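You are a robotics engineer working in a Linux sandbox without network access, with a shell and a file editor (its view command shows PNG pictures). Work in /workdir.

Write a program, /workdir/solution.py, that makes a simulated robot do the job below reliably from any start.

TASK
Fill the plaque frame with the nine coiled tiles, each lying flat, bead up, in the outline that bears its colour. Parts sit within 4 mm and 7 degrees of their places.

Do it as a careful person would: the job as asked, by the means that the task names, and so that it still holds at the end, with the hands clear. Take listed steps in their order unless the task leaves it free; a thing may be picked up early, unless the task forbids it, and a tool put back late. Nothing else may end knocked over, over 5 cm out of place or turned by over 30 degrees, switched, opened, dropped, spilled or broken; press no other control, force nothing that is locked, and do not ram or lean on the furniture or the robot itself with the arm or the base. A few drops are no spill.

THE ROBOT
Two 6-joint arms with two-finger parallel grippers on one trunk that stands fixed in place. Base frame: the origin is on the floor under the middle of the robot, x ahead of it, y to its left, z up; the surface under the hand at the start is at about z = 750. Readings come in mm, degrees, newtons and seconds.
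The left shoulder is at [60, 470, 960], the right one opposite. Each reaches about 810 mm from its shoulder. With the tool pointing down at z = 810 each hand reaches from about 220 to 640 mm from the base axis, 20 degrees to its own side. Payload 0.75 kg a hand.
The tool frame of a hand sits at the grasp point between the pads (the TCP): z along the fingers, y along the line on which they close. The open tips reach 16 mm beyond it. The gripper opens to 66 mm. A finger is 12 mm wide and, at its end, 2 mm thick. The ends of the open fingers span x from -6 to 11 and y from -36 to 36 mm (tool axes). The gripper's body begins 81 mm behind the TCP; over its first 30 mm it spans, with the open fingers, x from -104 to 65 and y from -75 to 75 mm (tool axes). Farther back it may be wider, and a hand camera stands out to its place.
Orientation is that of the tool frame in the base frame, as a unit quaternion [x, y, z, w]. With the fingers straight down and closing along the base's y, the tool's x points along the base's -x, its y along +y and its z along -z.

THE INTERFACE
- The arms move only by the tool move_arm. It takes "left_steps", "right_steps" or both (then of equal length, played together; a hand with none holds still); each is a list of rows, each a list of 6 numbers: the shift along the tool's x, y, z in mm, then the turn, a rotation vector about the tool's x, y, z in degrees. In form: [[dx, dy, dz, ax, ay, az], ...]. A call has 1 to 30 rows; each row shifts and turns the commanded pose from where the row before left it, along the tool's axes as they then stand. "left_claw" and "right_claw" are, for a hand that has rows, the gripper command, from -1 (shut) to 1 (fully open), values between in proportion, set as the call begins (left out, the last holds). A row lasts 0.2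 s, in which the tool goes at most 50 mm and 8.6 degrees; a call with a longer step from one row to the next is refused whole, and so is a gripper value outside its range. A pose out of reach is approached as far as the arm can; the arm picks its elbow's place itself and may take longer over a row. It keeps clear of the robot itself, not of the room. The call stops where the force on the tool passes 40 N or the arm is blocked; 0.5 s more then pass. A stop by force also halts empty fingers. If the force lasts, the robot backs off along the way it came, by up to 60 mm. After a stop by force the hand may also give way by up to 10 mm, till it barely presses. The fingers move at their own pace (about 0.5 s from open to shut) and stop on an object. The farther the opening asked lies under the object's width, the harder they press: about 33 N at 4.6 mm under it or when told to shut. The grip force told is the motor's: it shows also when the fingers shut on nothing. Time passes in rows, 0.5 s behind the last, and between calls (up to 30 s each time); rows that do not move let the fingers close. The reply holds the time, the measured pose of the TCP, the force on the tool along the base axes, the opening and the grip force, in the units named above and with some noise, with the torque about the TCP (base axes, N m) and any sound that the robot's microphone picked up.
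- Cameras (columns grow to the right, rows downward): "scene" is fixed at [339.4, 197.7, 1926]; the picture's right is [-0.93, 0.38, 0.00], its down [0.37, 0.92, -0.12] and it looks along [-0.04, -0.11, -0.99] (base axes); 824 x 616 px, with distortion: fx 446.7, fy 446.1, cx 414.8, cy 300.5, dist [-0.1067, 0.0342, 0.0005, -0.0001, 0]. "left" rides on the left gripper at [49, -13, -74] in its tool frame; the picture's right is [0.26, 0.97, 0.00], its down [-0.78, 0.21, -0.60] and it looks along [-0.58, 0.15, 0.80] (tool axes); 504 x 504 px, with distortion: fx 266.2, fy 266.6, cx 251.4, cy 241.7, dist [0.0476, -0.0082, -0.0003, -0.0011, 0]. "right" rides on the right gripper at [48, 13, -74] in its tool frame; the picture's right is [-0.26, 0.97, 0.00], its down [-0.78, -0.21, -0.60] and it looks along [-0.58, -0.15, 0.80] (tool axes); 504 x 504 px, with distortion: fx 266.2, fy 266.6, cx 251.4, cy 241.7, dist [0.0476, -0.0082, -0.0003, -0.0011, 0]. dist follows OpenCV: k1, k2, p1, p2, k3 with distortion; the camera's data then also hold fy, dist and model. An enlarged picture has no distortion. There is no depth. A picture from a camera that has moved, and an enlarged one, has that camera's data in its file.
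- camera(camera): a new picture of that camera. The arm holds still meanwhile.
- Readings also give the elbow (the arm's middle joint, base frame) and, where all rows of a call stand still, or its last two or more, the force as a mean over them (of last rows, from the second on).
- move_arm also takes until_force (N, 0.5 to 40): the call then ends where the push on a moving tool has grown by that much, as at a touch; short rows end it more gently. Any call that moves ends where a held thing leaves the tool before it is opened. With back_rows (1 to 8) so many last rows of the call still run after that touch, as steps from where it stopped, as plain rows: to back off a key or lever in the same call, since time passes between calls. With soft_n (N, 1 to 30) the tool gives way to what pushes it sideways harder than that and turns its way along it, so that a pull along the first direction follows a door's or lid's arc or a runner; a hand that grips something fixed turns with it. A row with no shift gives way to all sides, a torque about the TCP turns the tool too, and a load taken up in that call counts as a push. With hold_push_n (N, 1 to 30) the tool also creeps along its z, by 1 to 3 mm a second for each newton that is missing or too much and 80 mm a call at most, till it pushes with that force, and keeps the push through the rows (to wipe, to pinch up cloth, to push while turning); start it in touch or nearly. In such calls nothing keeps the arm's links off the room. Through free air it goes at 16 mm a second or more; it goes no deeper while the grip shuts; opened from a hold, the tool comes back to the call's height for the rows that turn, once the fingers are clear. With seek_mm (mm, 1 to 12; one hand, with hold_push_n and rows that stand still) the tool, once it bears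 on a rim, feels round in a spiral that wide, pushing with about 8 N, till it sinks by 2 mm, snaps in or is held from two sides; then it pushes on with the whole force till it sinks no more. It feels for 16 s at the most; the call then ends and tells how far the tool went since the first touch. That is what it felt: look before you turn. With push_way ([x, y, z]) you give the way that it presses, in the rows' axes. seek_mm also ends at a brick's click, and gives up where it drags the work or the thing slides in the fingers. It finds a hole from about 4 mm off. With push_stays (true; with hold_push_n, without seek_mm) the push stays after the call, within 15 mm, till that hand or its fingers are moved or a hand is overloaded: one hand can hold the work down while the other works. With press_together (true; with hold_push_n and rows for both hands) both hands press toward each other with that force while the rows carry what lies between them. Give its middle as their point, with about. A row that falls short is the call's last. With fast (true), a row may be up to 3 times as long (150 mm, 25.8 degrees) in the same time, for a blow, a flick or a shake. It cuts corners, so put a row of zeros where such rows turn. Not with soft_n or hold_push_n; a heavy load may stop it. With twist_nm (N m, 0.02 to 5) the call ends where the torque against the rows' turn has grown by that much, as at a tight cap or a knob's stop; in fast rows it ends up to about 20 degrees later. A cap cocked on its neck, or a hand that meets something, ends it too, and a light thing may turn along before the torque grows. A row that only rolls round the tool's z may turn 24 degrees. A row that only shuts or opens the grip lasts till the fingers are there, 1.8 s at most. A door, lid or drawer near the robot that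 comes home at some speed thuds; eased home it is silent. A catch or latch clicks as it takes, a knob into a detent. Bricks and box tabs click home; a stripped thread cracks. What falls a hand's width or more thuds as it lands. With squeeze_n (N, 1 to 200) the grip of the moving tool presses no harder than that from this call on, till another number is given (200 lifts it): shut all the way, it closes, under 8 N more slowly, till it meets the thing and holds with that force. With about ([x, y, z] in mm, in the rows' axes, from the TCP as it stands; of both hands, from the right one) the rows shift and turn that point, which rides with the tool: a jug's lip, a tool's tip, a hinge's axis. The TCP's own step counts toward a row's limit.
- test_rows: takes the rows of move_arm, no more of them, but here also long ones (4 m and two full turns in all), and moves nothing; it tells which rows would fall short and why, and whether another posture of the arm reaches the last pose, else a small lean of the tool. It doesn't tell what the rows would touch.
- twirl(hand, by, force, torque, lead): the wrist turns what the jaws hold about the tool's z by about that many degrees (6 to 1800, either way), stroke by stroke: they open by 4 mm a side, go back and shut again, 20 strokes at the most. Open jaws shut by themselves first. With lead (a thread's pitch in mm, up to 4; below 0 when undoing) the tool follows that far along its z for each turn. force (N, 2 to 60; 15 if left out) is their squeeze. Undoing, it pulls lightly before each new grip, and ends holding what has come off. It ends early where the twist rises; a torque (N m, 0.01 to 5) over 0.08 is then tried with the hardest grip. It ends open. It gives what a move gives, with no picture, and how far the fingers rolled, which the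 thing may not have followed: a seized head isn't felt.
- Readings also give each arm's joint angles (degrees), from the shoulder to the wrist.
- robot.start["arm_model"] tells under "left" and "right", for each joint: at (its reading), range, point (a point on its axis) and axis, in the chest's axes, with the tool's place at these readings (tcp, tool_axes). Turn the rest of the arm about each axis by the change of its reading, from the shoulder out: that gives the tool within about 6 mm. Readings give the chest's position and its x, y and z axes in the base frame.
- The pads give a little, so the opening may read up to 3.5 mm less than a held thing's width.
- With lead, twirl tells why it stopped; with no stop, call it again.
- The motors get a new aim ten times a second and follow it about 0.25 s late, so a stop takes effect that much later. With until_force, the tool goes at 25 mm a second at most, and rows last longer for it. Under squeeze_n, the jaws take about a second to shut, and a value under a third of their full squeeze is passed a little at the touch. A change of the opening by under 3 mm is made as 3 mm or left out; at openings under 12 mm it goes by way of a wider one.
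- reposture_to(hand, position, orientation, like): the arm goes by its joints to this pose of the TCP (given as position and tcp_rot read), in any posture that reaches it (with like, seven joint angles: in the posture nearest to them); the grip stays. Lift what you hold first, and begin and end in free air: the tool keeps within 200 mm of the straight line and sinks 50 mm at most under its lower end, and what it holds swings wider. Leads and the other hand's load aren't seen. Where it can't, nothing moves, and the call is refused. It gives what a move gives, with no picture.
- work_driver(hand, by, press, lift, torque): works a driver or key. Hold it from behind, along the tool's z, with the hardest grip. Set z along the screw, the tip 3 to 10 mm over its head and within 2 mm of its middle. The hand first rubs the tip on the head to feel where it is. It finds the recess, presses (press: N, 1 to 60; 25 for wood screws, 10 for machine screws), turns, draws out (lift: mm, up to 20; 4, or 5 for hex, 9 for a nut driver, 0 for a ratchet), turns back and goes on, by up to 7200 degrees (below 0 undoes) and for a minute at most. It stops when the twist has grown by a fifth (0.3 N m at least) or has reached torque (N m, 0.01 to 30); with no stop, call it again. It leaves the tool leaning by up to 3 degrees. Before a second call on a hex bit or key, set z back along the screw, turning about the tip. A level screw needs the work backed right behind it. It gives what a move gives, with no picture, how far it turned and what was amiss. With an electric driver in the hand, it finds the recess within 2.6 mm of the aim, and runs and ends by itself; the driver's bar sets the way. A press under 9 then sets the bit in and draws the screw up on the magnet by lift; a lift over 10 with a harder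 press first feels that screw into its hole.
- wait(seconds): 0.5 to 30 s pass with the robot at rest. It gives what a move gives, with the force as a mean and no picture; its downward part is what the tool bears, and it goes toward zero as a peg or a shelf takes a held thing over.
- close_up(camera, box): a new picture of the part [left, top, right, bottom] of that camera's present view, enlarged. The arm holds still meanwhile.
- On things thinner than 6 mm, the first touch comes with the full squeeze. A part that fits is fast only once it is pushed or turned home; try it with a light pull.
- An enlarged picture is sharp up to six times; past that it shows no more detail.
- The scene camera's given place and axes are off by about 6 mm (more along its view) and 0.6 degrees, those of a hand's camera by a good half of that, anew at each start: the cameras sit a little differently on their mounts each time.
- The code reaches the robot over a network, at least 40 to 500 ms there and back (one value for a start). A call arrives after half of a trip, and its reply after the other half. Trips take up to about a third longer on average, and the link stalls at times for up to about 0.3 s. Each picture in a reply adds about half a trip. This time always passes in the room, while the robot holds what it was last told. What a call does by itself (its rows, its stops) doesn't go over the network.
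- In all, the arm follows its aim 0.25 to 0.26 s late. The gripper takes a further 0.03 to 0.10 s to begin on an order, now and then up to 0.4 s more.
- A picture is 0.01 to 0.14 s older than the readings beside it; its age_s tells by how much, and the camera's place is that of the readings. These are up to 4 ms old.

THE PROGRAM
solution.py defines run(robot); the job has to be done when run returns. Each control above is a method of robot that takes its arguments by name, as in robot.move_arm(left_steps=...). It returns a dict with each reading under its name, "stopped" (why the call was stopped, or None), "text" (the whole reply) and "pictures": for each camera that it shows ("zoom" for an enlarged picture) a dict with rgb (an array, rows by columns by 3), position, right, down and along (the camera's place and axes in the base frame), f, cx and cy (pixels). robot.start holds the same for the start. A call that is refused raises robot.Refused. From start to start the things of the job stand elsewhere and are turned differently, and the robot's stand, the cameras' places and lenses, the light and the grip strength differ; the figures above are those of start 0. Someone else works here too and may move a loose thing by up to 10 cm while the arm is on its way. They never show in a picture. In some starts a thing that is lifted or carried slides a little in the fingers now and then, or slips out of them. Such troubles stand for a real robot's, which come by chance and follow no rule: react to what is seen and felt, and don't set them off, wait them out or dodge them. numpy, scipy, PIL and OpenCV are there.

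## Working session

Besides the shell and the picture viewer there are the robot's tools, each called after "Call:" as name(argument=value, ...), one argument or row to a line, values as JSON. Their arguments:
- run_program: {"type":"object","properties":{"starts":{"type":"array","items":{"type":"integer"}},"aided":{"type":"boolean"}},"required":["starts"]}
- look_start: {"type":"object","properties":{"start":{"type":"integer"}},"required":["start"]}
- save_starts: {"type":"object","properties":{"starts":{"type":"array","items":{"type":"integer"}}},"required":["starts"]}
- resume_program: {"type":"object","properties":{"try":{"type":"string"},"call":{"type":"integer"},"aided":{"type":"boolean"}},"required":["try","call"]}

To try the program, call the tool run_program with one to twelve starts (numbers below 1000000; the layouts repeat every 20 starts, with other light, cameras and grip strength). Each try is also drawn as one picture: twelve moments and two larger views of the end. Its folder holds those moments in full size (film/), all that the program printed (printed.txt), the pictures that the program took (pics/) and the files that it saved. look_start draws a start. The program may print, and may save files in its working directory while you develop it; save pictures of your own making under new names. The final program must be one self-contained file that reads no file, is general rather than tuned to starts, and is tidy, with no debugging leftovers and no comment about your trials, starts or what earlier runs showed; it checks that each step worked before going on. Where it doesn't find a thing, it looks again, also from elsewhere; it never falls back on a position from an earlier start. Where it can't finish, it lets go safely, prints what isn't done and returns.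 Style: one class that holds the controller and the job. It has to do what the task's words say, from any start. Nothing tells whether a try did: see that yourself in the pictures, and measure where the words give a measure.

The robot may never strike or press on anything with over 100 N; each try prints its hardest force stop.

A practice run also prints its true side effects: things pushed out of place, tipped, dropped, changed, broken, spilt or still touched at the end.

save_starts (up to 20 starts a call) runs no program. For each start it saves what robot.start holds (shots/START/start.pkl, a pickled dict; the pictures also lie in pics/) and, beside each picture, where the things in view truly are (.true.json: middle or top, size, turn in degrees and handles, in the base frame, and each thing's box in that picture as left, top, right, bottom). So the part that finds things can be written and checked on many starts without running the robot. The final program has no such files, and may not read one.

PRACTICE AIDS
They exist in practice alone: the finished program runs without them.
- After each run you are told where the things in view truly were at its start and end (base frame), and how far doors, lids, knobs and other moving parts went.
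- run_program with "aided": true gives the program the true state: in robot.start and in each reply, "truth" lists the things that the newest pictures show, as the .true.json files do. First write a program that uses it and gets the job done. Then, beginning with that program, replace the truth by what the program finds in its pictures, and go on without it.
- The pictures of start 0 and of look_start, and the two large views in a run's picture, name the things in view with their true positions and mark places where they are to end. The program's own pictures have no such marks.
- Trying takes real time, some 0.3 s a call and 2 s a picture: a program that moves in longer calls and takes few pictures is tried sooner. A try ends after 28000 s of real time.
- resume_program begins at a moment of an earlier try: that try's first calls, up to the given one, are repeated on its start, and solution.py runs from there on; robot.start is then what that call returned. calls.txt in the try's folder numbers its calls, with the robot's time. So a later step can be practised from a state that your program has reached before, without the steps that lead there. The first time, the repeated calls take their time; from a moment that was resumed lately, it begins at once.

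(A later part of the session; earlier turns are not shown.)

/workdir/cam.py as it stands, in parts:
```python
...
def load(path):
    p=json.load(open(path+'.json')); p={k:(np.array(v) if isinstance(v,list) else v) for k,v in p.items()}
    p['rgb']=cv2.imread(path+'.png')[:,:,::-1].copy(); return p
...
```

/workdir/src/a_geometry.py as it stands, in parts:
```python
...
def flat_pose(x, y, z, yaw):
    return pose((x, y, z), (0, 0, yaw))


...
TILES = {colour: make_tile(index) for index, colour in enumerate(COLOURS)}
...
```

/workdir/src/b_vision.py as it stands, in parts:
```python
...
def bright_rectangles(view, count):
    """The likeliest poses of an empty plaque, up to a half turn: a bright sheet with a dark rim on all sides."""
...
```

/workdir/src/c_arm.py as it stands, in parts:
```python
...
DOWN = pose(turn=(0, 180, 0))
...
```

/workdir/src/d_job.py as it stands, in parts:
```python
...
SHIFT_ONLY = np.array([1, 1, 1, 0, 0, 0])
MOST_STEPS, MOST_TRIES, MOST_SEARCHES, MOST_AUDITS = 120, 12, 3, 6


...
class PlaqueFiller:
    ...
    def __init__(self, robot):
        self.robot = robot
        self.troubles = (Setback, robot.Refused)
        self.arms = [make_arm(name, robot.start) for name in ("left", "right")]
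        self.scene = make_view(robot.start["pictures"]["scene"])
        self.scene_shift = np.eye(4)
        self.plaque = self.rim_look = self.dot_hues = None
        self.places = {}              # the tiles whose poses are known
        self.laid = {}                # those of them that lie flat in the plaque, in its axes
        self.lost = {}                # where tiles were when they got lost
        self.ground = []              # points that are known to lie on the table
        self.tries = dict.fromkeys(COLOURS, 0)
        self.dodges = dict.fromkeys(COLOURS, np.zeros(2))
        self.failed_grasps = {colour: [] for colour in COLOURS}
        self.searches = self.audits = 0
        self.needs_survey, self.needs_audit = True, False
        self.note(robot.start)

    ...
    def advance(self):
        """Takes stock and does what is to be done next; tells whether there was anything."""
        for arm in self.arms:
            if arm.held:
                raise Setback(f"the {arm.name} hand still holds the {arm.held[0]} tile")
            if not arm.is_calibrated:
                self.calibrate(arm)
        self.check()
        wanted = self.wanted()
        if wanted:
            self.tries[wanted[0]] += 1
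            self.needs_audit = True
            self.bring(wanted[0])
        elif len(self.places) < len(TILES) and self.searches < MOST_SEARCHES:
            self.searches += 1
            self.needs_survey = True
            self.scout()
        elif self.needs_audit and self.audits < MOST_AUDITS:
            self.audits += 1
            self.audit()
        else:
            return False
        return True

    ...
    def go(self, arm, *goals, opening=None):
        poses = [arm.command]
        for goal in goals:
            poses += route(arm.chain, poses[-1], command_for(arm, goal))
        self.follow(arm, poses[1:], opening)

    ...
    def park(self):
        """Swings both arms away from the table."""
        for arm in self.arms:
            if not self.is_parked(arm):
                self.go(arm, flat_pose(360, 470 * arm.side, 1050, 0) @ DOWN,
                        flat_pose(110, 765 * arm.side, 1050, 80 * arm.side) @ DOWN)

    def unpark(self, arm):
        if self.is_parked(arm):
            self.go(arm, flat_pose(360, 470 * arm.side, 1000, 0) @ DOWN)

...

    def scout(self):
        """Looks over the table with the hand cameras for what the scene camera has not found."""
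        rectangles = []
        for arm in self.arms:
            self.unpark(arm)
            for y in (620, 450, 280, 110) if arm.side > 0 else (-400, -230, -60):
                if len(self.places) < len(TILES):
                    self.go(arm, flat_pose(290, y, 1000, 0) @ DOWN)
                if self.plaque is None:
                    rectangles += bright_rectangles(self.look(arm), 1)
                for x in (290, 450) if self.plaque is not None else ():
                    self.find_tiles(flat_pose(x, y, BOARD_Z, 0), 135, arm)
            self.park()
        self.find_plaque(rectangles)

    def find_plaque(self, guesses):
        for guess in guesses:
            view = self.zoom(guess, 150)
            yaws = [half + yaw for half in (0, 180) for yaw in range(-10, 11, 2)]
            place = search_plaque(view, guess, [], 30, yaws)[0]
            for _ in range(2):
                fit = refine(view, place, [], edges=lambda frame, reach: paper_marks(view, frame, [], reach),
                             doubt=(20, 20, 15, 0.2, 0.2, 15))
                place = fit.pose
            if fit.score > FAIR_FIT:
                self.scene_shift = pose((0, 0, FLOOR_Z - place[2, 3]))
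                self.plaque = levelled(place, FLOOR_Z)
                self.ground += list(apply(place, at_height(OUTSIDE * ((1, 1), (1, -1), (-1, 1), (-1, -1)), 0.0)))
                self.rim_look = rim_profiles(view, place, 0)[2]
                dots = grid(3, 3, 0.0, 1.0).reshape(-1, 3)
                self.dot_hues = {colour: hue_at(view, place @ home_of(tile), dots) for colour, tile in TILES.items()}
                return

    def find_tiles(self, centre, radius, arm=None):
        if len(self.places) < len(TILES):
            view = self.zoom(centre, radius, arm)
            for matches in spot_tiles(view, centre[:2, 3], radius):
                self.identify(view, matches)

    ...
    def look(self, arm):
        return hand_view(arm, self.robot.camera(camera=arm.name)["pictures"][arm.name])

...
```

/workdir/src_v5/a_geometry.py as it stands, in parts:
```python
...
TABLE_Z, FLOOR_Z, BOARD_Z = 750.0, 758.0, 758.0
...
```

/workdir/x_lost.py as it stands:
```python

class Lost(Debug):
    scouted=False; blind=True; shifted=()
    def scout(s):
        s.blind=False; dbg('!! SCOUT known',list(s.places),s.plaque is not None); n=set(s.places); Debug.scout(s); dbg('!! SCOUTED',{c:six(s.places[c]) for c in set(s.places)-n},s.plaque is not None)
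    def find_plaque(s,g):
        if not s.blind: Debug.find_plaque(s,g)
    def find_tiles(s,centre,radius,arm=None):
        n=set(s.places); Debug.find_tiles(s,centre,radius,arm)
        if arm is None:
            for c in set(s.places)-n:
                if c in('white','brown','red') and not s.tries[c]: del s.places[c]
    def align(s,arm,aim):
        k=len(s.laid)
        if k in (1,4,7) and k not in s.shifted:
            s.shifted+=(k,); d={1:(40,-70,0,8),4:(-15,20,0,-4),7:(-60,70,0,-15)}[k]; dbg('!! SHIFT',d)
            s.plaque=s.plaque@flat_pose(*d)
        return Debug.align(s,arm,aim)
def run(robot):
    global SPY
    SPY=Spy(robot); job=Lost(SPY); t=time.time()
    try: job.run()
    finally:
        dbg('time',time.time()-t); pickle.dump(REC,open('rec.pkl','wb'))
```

```bash
cd /workdir && ls shots/3/pics; python3 - <<'E'
import json,glob,collections
for f in sorted(glob.glob('shots/*/pics/*scene*.true.json'))[:2]:
    d=json.load(open(f)); print(f,type(d),list(d)[:5] if isinstance(d,dict) else len(d))
    things=d if isinstance(d,list) else d.get('things',d)
    for t in things: print(t)
E
```

```text
000_left.json
000_left.png
000_left.true.json
000_right.json
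000_right.png
000_right.true.json
000_scene.json
000_scene.png
000_scene.true.json
shots/0/pics/000_scene.true.json <class 'dict'> ['time_s', 'things']
{'name': 'plaque frame', 'centre': [351.0, 87.0, 758.0], 'size': [211.0, 163.0, 16.0], 'yaw': -93.0, 'tilt': 0, 'foot_top_z': [750.0, 766.0], 'box': [354, 269, 437, 360]}
{'name': 'coiled tile', 'centre': [384.0, 549.0, 771.0], 'size': [68.0, 56.0, 25.0], 'yaw': -123.0, 'tilt': 12, 'foot_top_z': [750.0, 792.0], 'box': [437, 469, 462, 496]}
{'name': 'coiled tile', 'centre': [249.0, -325.0, 770.0], 'size': [80.0, 52.0, 25.0], 'yaw': 18.0, 'tilt': 0, 'foot_top_z': [758.0, 783.0], 'box': [358, 144, 384, 172]}
{'name': 'coiled tile', 'centre': [384.0, 263.0, 770.0], 'size': [68.0, 52.0, 25.0], 'yaw': 76.0, 'tilt': 0, 'foot_top_z': [758.0, 783.0], 'box': [398, 364, 417, 393]}
{'name': 'coiled tile', 'centre': [424.0, -155.0, 770.0], 'size': [68.0, 58.0, 25.0], 'yaw': -164.0, 'tilt': 11, 'foot_top_z': [750.0, 790.0], 'box': [322, 229, 353, 250]}
{'name': 'coiled tile', 'centre': [250.0, 484.0, 770.0], 'size': [75.0, 59.0, 25.0], 'yaw': 160.0, 'tilt': 0, 'foot_top_z': [758.0, 783.0], 'box': [473, 427, 503, 451]}
{'name': 'coiled tile', 'centre': [435.0, -292.0, 768.0], 'size': [68.0, 62.0, 25.0], 'yaw': -141.0, 'tilt': 10, 'foot_top_z': [748.0, 788.0], 'box': [303, 181, 332, 208]}
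{'name': 'coiled tile', 'centre': [220.0, 258.0, 770.0], 'size': [72.0, 51.0, 25.0], 'yaw': -153.0, 'tilt': 0, 'foot_top_z': [758.0, 783.0], 'box': [450, 336, 478, 367]}
{'name': 'coiled tile', 'centre': [278.0, -207.0, 770.0], 'size': [75.0, 51.0, 25.0], 'yaw': -138.0, 'tilt': 0, 'foot_top_z': [758.0, 783.0], 'box': [368, 191, 391, 217]}
{'name': 'coiled tile', 'centre': [377.0, 384.0, 770.0], 'size': [69.0, 54.0, 25.0], 'yaw': 91.0, 'tilt': 0, 'foot_top_z': [758.0, 783.0], 'box': [422, 405, 443, 439]}
{'name': 'black ribbon', 'centre': [467.0, 101.0, 751.0], 'corners': [[510.0, -191.0, 751.0], [488.0, 402.0, 751.0], [473.0, 408.0, 751.0], [481.0, -172.0, 751.0]], 'top_z': 751.0, 'own_corners': [[447.0, 311.0, 751.0], [447.0, -102.0, 751.0], [517.0, -177.0, 751.0], [488.0, 402.0, 751.0]], 'lies_open': 1.0, 'box': [302, 239, 397, 444]}
{'name': 'loose twine end', 'centre': [523.0, -491.0, 752.0], 'corners': [[792.0, -553.0, 760.0], [474.0, -386.0, 751.0], [455.0, -514.0, 751.0], [792.0, -553.0, 760.0]], 'top_z': 761.0, 'box': [168, 121, 297, 176]}
{'name': 'fully wound handle', 'centre': [535.0, -305.0, 754.0], 'size': [113.0, 53.0, 9.0], 'yaw': -22.0, 'tilt': 0, 'foot_top_z': [750.0, 759.0], 'box': [255, 194, 301, 216]}
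{'name': 'tile board', 'centre': [325.0, -208.0, 754.0], 'size': [320.0, 190.0, 8.0], 'yaw': -90.0, 'tilt': 0, 'foot_top_z': [750.0, 758.0], 'box': [311, 144, 404, 259]}
{'name': 'bare cardboard frame', 'centre': [530.0, 75.0, 752.0], 'size': [111.0, 51.0, 4.0], 'yaw': -95.0, 'tilt': 0, 'foot_top_z': [750.0, 753.0], 'box': [315, 314, 344, 355]}
{'name': 'bare cardboard frame', 'centre': [535.0, -55.0, 752.0], 'size': [111.0, 51.0, 4.0], 'yaw': -82.0, 'tilt': 0, 'foot_top_z': [750.0, 753.0], 'box': [293, 269, 328, 310]}
shots/1/pics/000_scene.true.json <class 'dict'> ['time_s', 'things']
{'name': 'plaque frame', 'centre': [435.0, 90.0, 758.0], 'size': [211.0, 163.0, 16.0], 'yaw': -90.0, 'tilt': 0, 'foot_top_z': [750.0, 766.0], 'box': [283, 243, 431, 380]}
{'name': 'coiled tile', 'centre': [495.0, 527.0, 770.0], 'size': [68.0, 56.0, 25.0], 'yaw': -79.0, 'tilt': 0, 'foot_top_z': [758.0, 783.0], 'box': [111, 429, 157, 476]}
{'name': 'coiled tile', 'centre': [355.0, -361.0, 770.0], 'size': [80.0, 52.0, 25.0], 'yaw': 129.0, 'tilt': 0, 'foot_top_z': [758.0, 783.0], 'box': [541, 172, 569, 207]}
{'name': 'coiled tile', 'centre': [471.0, 276.0, 770.0], 'size': [68.0, 52.0, 25.0], 'yaw': -102.0, 'tilt': 0, 'foot_top_z': [758.0, 783.0], 'box': [239, 347, 287, 380]}
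{'name': 'coiled tile', 'centre': [461.0, -88.0, 770.0], 'size': [68.0, 58.0, 25.0], 'yaw': 167.0, 'tilt': 0, 'foot_top_z': [758.0, 783.0], 'box': [404, 219, 431, 260]}
{'name': 'coiled tile', 'centre': [373.0, 417.0, 770.0], 'size': [75.0, 59.0, 25.0], 'yaw': 55.0, 'tilt': 0, 'foot_top_z': [758.0, 783.0], 'box': [210, 438, 257, 481]}
{'name': 'coiled tile', 'centre': [351.0, -243.0, 770.0], 'size': [68.0, 62.0, 25.0], 'yaw': -88.0, 'tilt': 0, 'foot_top_z': [758.0, 783.0], 'box': [498, 211, 541, 243]}
{'name': 'coiled tile', 'centre': [334.0, 298.0, 770.0], 'size': [72.0, 51.0, 25.0], 'yaw': 110.0, 'tilt': 0, 'foot_top_z': [758.0, 783.0], 'box': [285, 404, 328, 452]}
{'name': 'coiled tile', 'centre': [489.0, -234.0, 770.0], 'size': [75.0, 51.0, 25.0], 'yaw': -7.0, 'tilt': 0, 'foot_top_z': [758.0, 783.0], 'box': [445, 170, 485, 200]}
{'name': 'coiled tile', 'centre': [500.0, 447.0, 770.0], 'size': [69.0, 54.0, 25.0], 'yaw': -178.0, 'tilt': 0, 'foot_top_z': [758.0, 783.0], 'box': [163, 391, 200, 442]}
{'name': 'tile board', 'centre': [417.0, -203.0, 754.0], 'size': [320.0, 190.0, 8.0], 'yaw': -86.0, 'tilt': 0, 'foot_top_z': [750.0, 758.0], 'box': [385, 143, 559, 307]}
{'name': 'flat glue brush', 'centre': [595.0, 620.0, 755.0], 'size': [190.0, 17.0, 9.0], 'yaw': -92.0, 'tilt': 0, 'foot_top_z': [750.0, 759.0], 'box': [12, 404, 113, 483]}
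{'name': 'tile board', 'centre': [426.0, 382.0, 754.0], 'size': [320.0, 190.0, 8.0], 'yaw': -92.0, 'tilt': 0, 'foot_top_z': [750.0, 758.0], 'box': [123, 325, 341, 532]}
{'name': 'flat paint brush', 'centre': [650.0, 630.0, 755.0], 'size': [190.0, 17.0, 9.0], 'yaw': -86.0, 'tilt': 0, 'foot_top_z': [750.0, 759.0], 'box': [6, 382, 88, 458]}
{'name': 'fully wound handle', 'centre': [635.0, -305.0, 754.0], 'size': [113.0, 53.0, 9.0], 'yaw': -22.0, 'tilt': 0, 'foot_top_z': [750.0, 759.0], 'box': [414, 102, 457, 151]}
{'name': 'bare cardboard vase', 'centre': [665.0, 470.0, 825.0], 'size': [80.0, 80.0, 150.0], 'yaw': -90.0, 'tilt': 0, 'foot_top_z': [750.0, 900.0], 'box': [50, 305, 135, 381]}
```

```bash
cd /workdir && python3 - <<'E'
import json,glob,collections
top=collections.defaultdict(list); tiles=[]; pl=[]
for f in sorted(glob.glob('shots/*/pics/*.true.json')):
    for t in json.load(open(f))['things']:
        if 'foot_top_z' in t:
            p=t['centre']; z=t['foot_top_z'][1]
            if z>830: top[t['name']].append((round(p[0]),round(p[1]),round(z)))
            if t['name']=='coiled tile': tiles.append(p)
            if t['name']=='plaque frame': pl.append(p)
for k,v in top.items(): print(k,sorted(set(v)))
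import numpy as np
tiles=np.array(tiles); print(tiles.min(0),tiles.max(0),len(tiles)); print(np.array(pl).min(0),np.array(pl).max(0))
E
```

```text
bare cardboard vase [(615, 420, 900), (665, 470, 900)]
woven basket [(680, -90, 858)]
glue gun [(640, 231, 904), (640, 281, 904)]
[ 220. -424.  768.] [568. 710. 772.] 540
[312.  33. 758.] [477. 255. 758.]
```

```bash
cd /workdir && cp -r src src_v6 && python3 - <<'E'
p='src/d_job.py'; s=open(p).read()
old=s[s.index('    def scout(self):'):s.index('    def find_plaque(self, guesses):')]
new='''    def scout(self, x, outward):
        """Looks over the table with the hand cameras for what the scene camera has not found."""
        rectangles = []
        for arm in self.arms:
            self.unpark(arm)
            for y in np.array((620, 450, 280, 110) if arm.side > 0 else (-400, -230, -60)) + outward * arm.side:
                if len(self.places) < len(TILES):
                    self.go(arm, flat_pose(x, y, 1000, 0) @ DOWN)
                if self.plaque is None:
                    rectangles += bright_rectangles(self.look(arm), 1)
                for ahead in (-40, 110) if self.plaque is not None else ():
                    self.find_tiles(flat_pose(x + ahead, y, BOARD_Z, 0), 135, arm)
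            self.park()
        self.find_plaque(rectangles)

'''
s=s.replace(old,new)
s=s.replace('''MOST_STEPS, MOST_TRIES, MOST_SEARCHES, MOST_AUDITS = 120, 12, 3, 6
''','''SEARCHES = ((370, 0), (310, -55), (420, 55))    # each is flown at its own x, and shifted outward by so much
MOST_STEPS, MOST_TRIES, MOST_AUDITS = 120, 12, 6
''')
s=s.replace('''        elif len(self.places) < len(TILES) and self.searches < MOST_SEARCHES:
            self.searches += 1
            self.needs_survey = True
            self.scout()
''','''        elif len(self.places) < len(TILES) and self.searches:
            self.needs_survey = True
            self.scout(*self.searches.pop(0))
''')
s=s.replace('''        self.searches = self.audits = 0
''','''        self.searches, self.audits = list(SEARCHES), 0
''')
open(p,'w').write(s)
p='x_lost.py'; s=open(p).read()
s=s.replace('def scout(s):','def scout(s,*a):').replace('Debug.scout(s);','Debug.scout(s,*a);')
s=s.replace("if k in (1,4,7) and k not in s.shifted:","if False:")
open(p,'w').write(s)
E
grep -n "searches\|SEARCHES" src/*.py; cat src/z_debug.py | head -90; ./build.sh x_lost.py
```

```text
src/d_job.py:13:SEARCHES = ((370, 0), (310, -55), (420, 55))    # each is flown at its own x, and shifted outward by so much
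src/d_job.py:42:        self.searches, self.audits = list(SEARCHES), 0
src/d_job.py:74:        elif len(self.places) < len(TILES) and self.searches:
src/d_job.py:76:            self.scout(*self.searches.pop(0))

import pickle, time, traceback
np.set_printoptions(precision=2,suppress=True,linewidth=200)
LOGF=open('debug.txt','w'); REC=[]
def dbg(*a): print(*a,file=LOGF,flush=True)
def six(T): return np.r_[T[:3,3],turn_of(T@flat_pose(0,0,0,-yaw_of(T)))[:2],yaw_of(T)]
class Spy:
    def __init__(s,r): s.r=r; s.start=r.start; s.Refused=r.Refused; s.n=0; s.last=r.start
    def __getattr__(s,k):
        def f(**kw):
            s.n+=1; r=getattr(s.r,k)(**kw); s.last=r
            if k in('move_arm','reposture_to') and (r['stopped'] or not r['text'].startswith('clock') or 'sound' in r['text'] or 'hear' in r['text']): dbg('!!',s.n,k,r['stopped'],[l for l in r['text'].split('\n') if not l.startswith(('left_','right_','chest'))])
            if k=='test_rows' and 'short' in r['text']: dbg('  test',r['text'][:150].replace('\n',' '))
            if k=='camera' and kw['camera']!='scene' and 'truth' in r:
                c=np.array(r['pictures'][kw['camera']]['position']); ts=[t for t in r['truth'] if t['name']=='coiled tile']
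                if ts: t=min(ts,key=lambda t:np.linalg.norm(t['centre']-c-85*np.array(r['pictures'][kw['camera']]['along']))); dbg('  true',t['centre'],t['yaw'],t['tilt'],t['foot_top_z'])
            return r
        return f
def spy(name,show):
    f=globals()[name]
    def g(*a,**k):
        t=time.time(); r=f(*a,**k); show(a,k,r,time.time()-t); return r
    globals()[name]=g
def small(v): return (SPY.n,v.camera,v.lens,v.hand)
DEPTH=[0]
def _fit(a,k,r,t):
    dbg('  #%d fit_tile %s score %.2f sup %.0f'%(SPY.n,a[1].colour,r.score,r.support),six(r.pose),'moved',difference(r.pose,a[2])); REC.append(('tile',small(a[0]),a[1].colour,a[2],a[3:5],k,tuple(r)))
spy('fit_tile',_fit)
def _ref(a,k,r,t):
    if len(a)>4 or 'edges' in k:
        dbg('  #%d plaque score %.2f sup %.0f'%(SPY.n,r.score,r.support),six(r.pose),'moved',difference(r.pose,a[5] if len(a)>5 else a[1]))
        REC.append(('plaque',small(a[0]),[(t.colour,l) for t,l in a[2]],a[1],[(t.colour,l) for t,l in a[3]] if len(a)>3 else [],a[5:],tuple(r)))
spy('refine',_ref)
spy('search_plaque',lambda a,k,r,t: dbg('  search_plaque %.2f'%r[1],difference(r[0],a[1])))
spy('find_fingertips',lambda a,k,r,t: dbg('  tips',a[0][0].hand[0][:3,:3]@r[0],'%.2f'%r[1]))
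spy('lies_flat',lambda a,k,r,t: dbg('   FLAT' if r else '   NOTFLAT','%.1f %.1f'%(tilt_of(a[0]),a[0][2,3])))
spy('learn_errors',lambda a,k,r,t: (dbg('  learn',a[0].name,'miss',difference(a[2],a[1]),'->',difference(a[2],r),'E',a[0].errors.round(1)),REC.append(('learn',a[0].name,a[0].joints,inverse(a[0].tool@a[0].eye)@r,a[2],a[3],a[0].eye))))
spy('roomiest_entry',lambda a,k,r,t: dbg('  seat',a[0].colour,difference(r,home_of(a[0]))[[0,1,5]],'room %.2f'%gaps_around(a[0],r,a[1]).min()))
def _held(a,k,r,t):
    T=tool_in(a[0]); T[:3,1]=unit(T[:3,1])
    dbg('  #%d held %s score %.2f sup %.0f'%(SPY.n,a[1].colour,r.score,r.support),'bead',apply(inverse(T)@r.pose,BEAD),'turned',difference(inverse(T)@r.pose,inverse(T)@a[2])[3:],a[3]); REC.append(('held',small(a[0]),a[1].colour,a[2],(T,a[3]),k,tuple(r)))
spy('fit_held',_held)
spy('fit_leaning',lambda a,k,r,t: dbg('  LEAN %s %.2f %.0f tilt %.0f'%(a[1].colour,r.score,r.support,tilt_of(r.pose)),six(r.pose),'%.1fs'%t))
def rad(arm,v): return np.r_[apply(flat_pose(0,0,0,-bearing(arm.chain,arm.tool[:3,3])),v[:3]),v[3:]]
class Debug(PlaqueFiller):
    def plan(s,colour):
        r=PlaqueFiller.plan(s,colour); f=lambda T:to_stance(r[0].chain,T@r[1]).round().astype(int).tolist()
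        dbg('#%d PLAN'%SPY.n,colour,r[0].name,'take',f(s.places[colour]),'put',f(s.plaque@home_of(TILES[colour]) if r[2] is None else r[2]),'relay' if r[2] is not None else '','tilt %.0f'%tilt_of(s.places[colour])); return r
    def is_near(s,arm,goal,height,l,a):
        r=PlaqueFiller.is_near(s,arm,goal,height,l,a); dbg('   near',height,r,rad(arm,-s.miss(arm,goal,height))); return r
    def steer(s,arm,goal,height,turn=False):
        PlaqueFiller.steer(s,arm,goal,height,turn); dbg('   steer',height,rad(arm,-s.miss(arm,goal,height))); REC.append(('steer',arm.name,height,solve_joints(arm.chain,arm.command,arm.joints),arm.joints,SPY.last['clock'],s.miss(arm,goal,height)))
    def touch_down(s,arm,goal):
        r=PlaqueFiller.touch_down(s,arm,goal); dbg('   touch',rad(arm,-s.miss(arm,goal,0)),SPY.last[arm.name+'_contact_force']); return r
    def feel_down(s,arm):
        z=arm.tool[2,3]; f=arm.upward_force; n=SPY.n; PlaqueFiller.feel_down(s,arm); dbg('   feel',SPY.n-n,'sank %.1f force %.1f -> %.1f'%(z-arm.tool[2,3],f,arm.upward_force))
    def slide(s,arm,frame,way,w):
        T=arm.tool; n=SPY.n; PlaqueFiller.slide(s,arm,frame,way,w); dbg('   slide',way,'got',difference(arm.tool,T)[:3]@frame[:3,:3],SPY.n-n,SPY.last.get(arm.name+'_contact_force'))
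    def grip(s,arm,opening):
        T=arm.tool; PlaqueFiller.grip(s,arm,opening); dbg('   grip',opening,arm.opening,difference(arm.tool,T))
    def see_plaque(s,view,cover,guess,reach):
        s.P=PlaqueFiller.see_plaque(s,view,cover,guess,reach); return s.P
    def see_held(s,arm,view):
        PlaqueFiller.see_held(s,arm,view)
        if hasattr(s,'P') and arm.tool[2,3]<800:
            t=TILES[arm.held[0]]; L=inverse(s.P)@tool_in(view)@arm.held[1]; z=outline(t,L)[:,2]
            if z.min()<12: dbg('   DOWN',t.colour,difference(L,home_of(t))[[0,1,5]].round(1),'z',z.round(1),'room %.2f'%gaps_around(t,levelled(L,0),s.laid).min())
    def confirm(s,arm,colour,plaque,landed):
        try: PlaqueFiller.confirm(s,arm,colour,plaque,landed)
        finally:
            if colour in s.places: L=inverse(s.plaque)@s.places[colour]; dbg('   CONF',difference(L,home_of(TILES[colour])).round(1))
    def check(s):
        P=s.plaque; PlaqueFiller.check(s)
        if P is not None: dbg('   PLQ',difference(inverse(P)@s.plaque,np.eye(4))[[0,1,5]].round(1))
        dbg('#%d LAID'%SPY.n,{c:difference(l,home_of(TILES[c]))[[0,1,5]].round(1).tolist() for c,l in s.laid.items()},'known',len(s.places))
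    def recover(s,t):
        dbg('#%d SETBACK'%SPY.n,traceback.format_exc().strip().split('\n')[-1]); PlaqueFiller.recover(s,t)
def run(robot):
    global SPY
    SPY=Spy(robot); job=Debug(SPY); t=time.time()
    try: MAIN(job)
    finally:
        dbg('time',time.time()-t); pickle.dump(REC,open('rec.pkl','wb'))
def MAIN(job): job.run()
1687 solution.py
```

Call:
run_program(
  starts=[12,19,1],
  aided=true,
)

```text
start 12: the program ran to its end; ended at 1093 s after 598 calls; force stops 0; side effects: none; picture: runs/029_start12/film.png
truly, at the start (base frame, mm): plaque frame middle [368.0, 137.0, 758.0], turned -85.0 degrees; coiled tile middle [455.0, 570.0, 770.0], turned 53.0 degrees; coiled tile middle [265.0, -289.0, 768.0], turned 73.0 degrees; coiled tile middle [460.0, 310.0, 770.0], turned 37.0 degrees; coiled tile middle [457.0, -80.0, 770.0], turned 132.0 degrees; coiled tile middle [314.0, 520.0, 770.0], turned 170.0 degrees; coiled tile middle [423.0, -303.0, 770.0], turned -131.0 degrees; coiled tile middle [283.0, 390.0, 770.0], turned -147.0 degrees; coiled tile middle [359.0, -183.0, 770.0], turned -28.0 degrees; coiled tile middle [436.0, 406.0, 770.0], turned 15.0 degrees; loose twine end middle [573.0, -441.0, 752.0]; fully wound handle middle [585.0, -255.0, 754.0], turned -22.0 degrees; tile board middle [367.0, -156.0, 754.0], turned -89.0 degrees; black ribbon middle [517.0, 151.0, 751.0], its own corners [[497.0, 361.0, 751.0], [497.0, -52.0, 751.0], [567.0, -127.0, 751.0], [538.0, 452.0, 751.0]], 100% lying open; bare cardboard frame middle [580.0, 125.0, 752.0], turned -95.0 degrees; bare cardboard frame middle [585.0, -5.0, 752.0], turned -82.0 degrees
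truly, at the end (base frame, mm): plaque frame middle [373.0, 135.0, 758.0], turned -85.0 degrees; coiled tile middle [327.0, 191.0, 770.0], turned -85.0 degrees; coiled tile middle [330.0, 133.0, 770.0], turned -85.0 degrees; coiled tile middle [336.0, 73.0, 770.0], turned -85.0 degrees; coiled tile middle [369.0, 195.0, 770.0], turned -85.0 degrees; coiled tile middle [374.0, 135.0, 771.0], turned -85.0 degrees; coiled tile middle [378.0, 76.0, 771.0], turned -85.0 degrees; coiled tile middle [412.0, 196.0, 770.0], turned -86.0 degrees; coiled tile middle [417.0, 138.0, 770.0], turned -85.0 degrees; coiled tile middle [420.0, 80.0, 770.0], turned -85.0 degrees; lining cloth middle [-79.0, -959.0, 766.0], its own corners [[-239.0, -1079.0, 766.0], [60.0, -1092.0, 767.0], [76.0, -848.0, 766.0], [-222.0, -836.0, 766.0]], 100% lying open
truly, parts that move: loaded glue stick slides from -28 (shut) to 72 (open) mm: 0 at the start, 0 to 0 on the way, 0 at the end; glue gun trigger turns from 0 (shut) to 20 (open) degrees: -0 at the start, -0 to -0 on the way, -0 at the end; wire stand turns from 105 (shut) to 0 (open) degrees: 0 at the start, 0 to 0 on the way, 0 at the end
All nine tiles lie in their outlines.

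start 19: the program ran to its end; ended at 869 s after 538 calls; force stops 0; side effects: none; picture: runs/029_start19/film.png
truly, at the start (base frame, mm): plaque frame middle [477.0, 255.0, 758.0], turned -88.0 degrees; coiled tile middle [541.0, 687.0, 770.0], turned 78.0 degrees; coiled tile middle [412.0, -106.0, 770.0], turned -68.0 degrees; coiled tile middle [506.0, 439.0, 770.0], turned -101.0 degrees; coiled tile middle [489.0, 52.0, 770.0], turned -52.0 degrees; coiled tile middle [422.0, 682.0, 770.0], turned -69.0 degrees; coiled tile middle [509.0, -188.0, 770.0], turned -177.0 degrees; coiled tile middle [389.0, 457.0, 770.0], turned -94.0 degrees; coiled tile middle [370.0, 44.0, 769.0], turned 100.0 degrees; coiled tile middle [550.0, 533.0, 770.0], turned 35.0 degrees; tile board middle [473.0, -75.0, 754.0], turned -89.0 degrees; black ribbon middle [617.0, 252.0, 751.0], its own corners [[597.0, 462.0, 751.0], [597.0, 48.0, 751.0], [667.0, -27.0, 751.0], [638.0, 552.0, 751.0]], 100% lying open; bare cardboard frame middle [680.0, 225.0, 752.0], turned -95.0 degrees; bare cardboard frame middle [685.0, 95.0, 752.0], turned -82.0 degrees; fully wound handle middle [685.0, -155.0, 754.0], turned -22.0 degrees; tile board middle [459.0, 544.0, 754.0], turned -91.0 degrees
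truly, at the end (base frame, mm): plaque frame middle [481.0, 255.0, 758.0], turned -89.0 degrees; coiled tile middle [438.0, 314.0, 770.0], turned -89.0 degrees; coiled tile middle [438.0, 256.0, 770.0], turned -88.0 degrees; coiled tile middle [439.0, 195.0, 771.0], turned -88.0 degrees; coiled tile middle [480.0, 315.0, 771.0], turned -89.0 degrees; coiled tile middle [482.0, 256.0, 770.0], turned -86.0 degrees; coiled tile middle [482.0, 197.0, 771.0], turned -87.0 degrees; coiled tile middle [523.0, 313.0, 771.0], turned -89.0 degrees; coiled tile middle [525.0, 257.0, 770.0], turned -89.0 degrees; coiled tile middle [525.0, 197.0, 770.0], turned -89.0 degrees; lining cloth middle [22.0, -859.0, 766.0], its own corners [[-138.0, -979.0, 766.0], [160.0, -992.0, 767.0], [177.0, -748.0, 766.0], [-122.0, -736.0, 766.0]], 100% lying open; bead jar middle [200.0, -1080.0, 813.0], turned -90.0 degrees; bead bowl middle [70.0, -1100.0, 792.0], turned -90.0 degrees; sewing desk top drawer middle [75.0, -890.0, 645.0], slid to 0.0 (shut 0.0, open 340.0); sponge middle [-70.0, -1060.0, 782.0]
truly, parts that move: sewing desk top drawer slides from 0 (shut) to 340 (open) mm: 0 at the start, 0 to 0 on the way, 0 at the end; loaded glue stick slides from -28 (shut) to 72 (open) mm: 0 at the start, 0 to 0 on the way, 0 at the end; wire stand turns from 105 (shut) to 0 (open) degrees: 0 at the start, 0 to 0 on the way, 0 at the end; glue gun trigger turns from 0 (shut) to 20 (open) degrees: -0 at the start, -0 to -0 on the way, -0 at the end
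All nine tiles lie in their outlines.

start 1: the program ran to its end; ended at 1472 s after 981 calls; force stops 0; side effects: none; picture: runs/029_start1/film.png
truly, at the start (base frame, mm): plaque frame middle [435.0, 90.0, 758.0], turned -90.0 degrees; coiled tile middle [495.0, 527.0, 770.0], turned -79.0 degrees; coiled tile middle [355.0, -361.0, 770.0], turned 129.0 degrees; coiled tile middle [471.0, 276.0, 770.0], turned -102.0 degrees; coiled tile middle [461.0, -88.0, 770.0], turned 167.0 degrees; coiled tile middle [373.0, 417.0, 770.0], turned 55.0 degrees; coiled tile middle [351.0, -243.0, 770.0], turned -88.0 degrees; coiled tile middle [334.0, 298.0, 770.0], turned 110.0 degrees; coiled tile middle [489.0, -234.0, 770.0], turned -7.0 degrees; coiled tile middle [500.0, 447.0, 770.0], turned -178.0 degrees; tile board middle [417.0, -203.0, 754.0], turned -86.0 degrees; flat glue brush middle [595.0, 620.0, 755.0], turned -92.0 degrees; tile board middle [426.0, 382.0, 754.0], turned -92.0 degrees; flat paint brush middle [650.0, 630.0, 755.0], turned -86.0 degrees; fully wound handle middle [635.0, -305.0, 754.0], turned -22.0 degrees; bare cardboard vase middle [665.0, 470.0, 825.0], turned -90.0 degrees
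truly, at the end (base frame, mm): plaque frame middle [435.0, 96.0, 758.0], turned -89.0 degrees; coiled tile middle [393.0, 154.0, 771.0], turned -89.0 degrees; coiled tile middle [392.0, 96.0, 770.0], turned -89.0 degrees; coiled tile middle [393.0, 35.0, 770.0], turned -89.0 degrees; coiled tile middle [432.0, 155.0, 771.0], turned -90.0 degrees; coiled tile middle [435.0, 95.0, 771.0], turned -89.0 degrees; coiled tile middle [434.0, 36.0, 770.0], turned -89.0 degrees; coiled tile middle [478.0, 153.0, 770.0], turned -89.0 degrees; coiled tile middle [479.0, 94.0, 771.0], turned -89.0 degrees; coiled tile middle [479.0, 38.0, 770.0], turned -89.0 degrees; lining cloth middle [-28.0, -1009.0, 766.0], its own corners [[-188.0, -1129.0, 766.0], [110.0, -1142.0, 767.0], [127.0, -898.0, 766.0], [-172.0, -886.0, 766.0]], 100% lying open
truly, parts that move: loaded glue stick slides from -28 (shut) to 72 (open) mm: 0 at the start, 0 to 0 on the way, 0 at the end; glue gun trigger turns from 0 (shut) to 20 (open) degrees: -0 at the start, -0 to -0 on the way, -0 at the end; wire stand turns from 105 (shut) to 0 (open) degrees: 0 at the start, 0 to 0 on the way, 0 at the end
Setback: the green tile is not where it was.
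Setback: the blue tile does not lie flat.
Setback: the plaque is not where it was.
All nine tiles lie in their outlines.
```

```bash
cd /workdir && for s in 12 19 1; do echo == $s; grep -n "SCOUT\|SETBACK\|!!" runs/029_start$s/debug.txt | cut -c1-260; done; cat b2.py; python3 b2.py 029_start1 | cut -c1-200 | head -120
```

```text
== 12
12:!! SCOUT known [] False
32:!! SCOUTED {} True
484:!! SCOUT known ['blue', 'beige', 'pink', 'yellow', 'purple', 'green'] True
503:!! SCOUTED {'red': array([319.13, 520.62, 757.77,  -0.46,   0.26, 170.67]), 'brown': array([458.69, 568.36, 757.54,  -0.15,   0.42,  53.39])} True
637:!! SCOUT known ['blue', 'beige', 'pink', 'yellow', 'purple', 'green', 'red', 'brown'] True
651:!! SCOUTED {'white': array([ 438.  , -295.87,  757.45,    0.92,   -0.76, -129.4 ])} True
== 19
12:!! SCOUT known [] False
29:!! SCOUTED {} True
408:!! SCOUT known ['green', 'beige', 'yellow', 'purple', 'blue', 'pink'] True
425:!! SCOUTED {'white': array([ 501.43, -183.13,  758.06,   -0.3 ,   -3.54, -177.4 ])} True
561:!! SCOUT known ['green', 'beige', 'yellow', 'purple', 'blue', 'pink', 'white'] True
568:!! SCOUTED {'red': array([416.77, 683.71, 758.12,  -0.82,   0.74, -68.89]), 'brown': array([536.3 , 682.87, 755.28,  -1.22,   0.12,  77.96])} True
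== 1
12:!! SCOUT known [] False
32:!! SCOUTED {} True
100:#86 SETBACK <run_path>.Surprise: the green tile is not where it was
444:#323 SETBACK <run_path>.Setback: the blue tile does not lie flat
717:!! SCOUT known ['blue', 'beige', 'pink', 'purple', 'yellow', 'green'] True
744:!! SCOUTED {'red': array([380.38, 408.19, 759.01,   0.3 ,  -1.34,  54.47]), 'white': array([ 355.05, -251.82,  760.98,    0.8 ,   -0.51,  -88.5 ])} True
863:!! SCOUT known ['blue', 'beige', 'pink', 'purple', 'yellow', 'green', 'red', 'white'] True
872:!! SCOUTED {'brown': array([501.14, 522.56, 757.93,  -0.28,  -0.87, -78.96])} True
968:#711 SETBACK <run_path>.Surprise: the plaque is not where it was
import re,sys
for run in sys.argv[1:]:
    print('=====',run); o=''
    for l in open(f'runs/{run}/debug.txt'):
        l=re.sub(r'\s+',' ',l).replace('[ ','[').replace(',','').strip()
        if 'PLAN' in l:
            m=re.match(r'#(\d+) PLAN (\w+) (\w+) take \[(.*?)\] put \[(.*?)\] (relay )?tilt (\d+)',l); p=m[5].split()
            o+=f"\n#{m[1]} {m[2][:3]} {m[3][0]} ({p[0]},{p[1]} {p[3]},{p[4]}){' RELAY' if m[6] else ''}{' t'+m[7] if int(m[7])>4 else ''} "
        elif l.startswith('near') and 'False' in l: o+='N'
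        elif l.startswith('steer 1.5'): o+='.'
        elif l.startswith('DOWN'): m=re.match(r'DOWN \w+ (\[.*?\]) z \[(.*?)\]',l); o+=f' D{m[1]}z{max(map(float,m[2].split())):.0f} '
        elif l.startswith('NOTFLAT'): o+=' '+l
        elif 'SETBACK' in l: o+=' SB:'+l.split(':',1)[1][:50]
        elif l.startswith('!!'): o+=' !!'+l[3:60]
        elif l.startswith('tips'): o+=l+' '
        elif l.startswith('test'): o+='T'
        elif 'LAID' in l: laid=l
        elif l.startswith('time'): o+='\n'+re.sub(r"'(\w\w)\w*':",r'\1',laid)+' '+l[:9]
    print(o)
===== 029_start1
tips [-2.95 1.38 0. ] 0.79 tips [2.95 -0.29 -2.67] 0.60  !!SCOUT known [] False !!SCOUTED {} True
#83 gre l (397,19 -8,0)  SB: the green tile is not where it was
#128 bei l (490,141 0,0) NN.. D[1.8 -2. 0.4]z0 
#169 gre l (394,19 4,-7) .. D[-1.7 3.1 -0.1]z2 
#206 pin l (488,19 -17,-14) N. D[0.2 -0.8 0. ]z1 
#234 gre l (395,20 -1,-8) N. D[0.1 1.3 -0. ]z0 
#267 blu r (348,-73 1,-8) RELAY N
#296 blu l (440,141 0,-15) . D[2.4 1.5 0.9]z6  NOTFLAT 4.2 1.1 SB: the blue tile does not lie flat
#329 blu l (445,143 0,0) . D[3.4 -0.7 -0.2]z1 
#366 pur r (350,-69 -6,-5) RELAY TTT
#392 pur l (488,82 -15,0) N. D[-0. -2.6 -0.1]z2 
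#431 pur l (488,86 -8,-1) . D[1.7 -1.1 -0. ]z3 
#460 yel r (350,-72 0,0) RELAY 
#484 yel l (395,75 13,-7) . D[-1.3 0.7 -0.4]z2  !!SCOUT known ['blue' 'beige' 'pink' 'purple' 'yellow' 'gre !!SCOUTED {'red': array([380.38 408.19 759.01 0.3  -1.34 54
#590 whi r (442,14 22,-4) N. D[-2.1 -1.7 0.3]z2 
#621 red l (447,84 0,0) . D[0.5 0.2 -0.9]z1  !!SCOUT known ['blue' 'beige' 'pink' 'purple' 'yellow' 'gre !!SCOUTED {'brown': array([501.14 522.56 757.93 -0.28 -0.87
#662 blu l (445,145 0,0) . D[3. 1.2 -1.5]z7 
#692 red l (444,84 0,0) NN SB: the plaque is not where it was
#728 red l (446,86 -8,0) t10 NN. D[1. 0.4 0.1]z1 
#760 blu l (444,146 0,0) .. D[2.3 2.7 -2.1]z6 
#796 red l (443,81 5,-6) .. D[1.9 0.4 -0.2]z2 
#830 blu l (443,147 0,0) . D[1.6 2.4 -4.2]z5 
#858 blu l (443,148 0,0) . D[2.1 2.5 -1.2]z6 
#886 red l (442,82 5,-6) N. D[0.7 0.1 0.1]z1 
#921 pur l (487,89 -8,-1) . D[0.9 0.4 0.2]z2 
#949 bro l (397,145 5,-6) . D[-1. -1.2 -0.3]z1 
#980 LAID {be [-0.3 1.0 0.1] pi [1.2 1.2 0.1] gr [0.7 -0.0 -0.0] ye [-0.9 -0.4 -0.7] wh [1.1 -0.9 0.1] bl [-0.6 -1.3 -1.0] re [0.6 0.0 -0.1] pu [2.1 1.2 -0.0] br [-0.6 -0.6 -0.4]} known 9 time 1959
```

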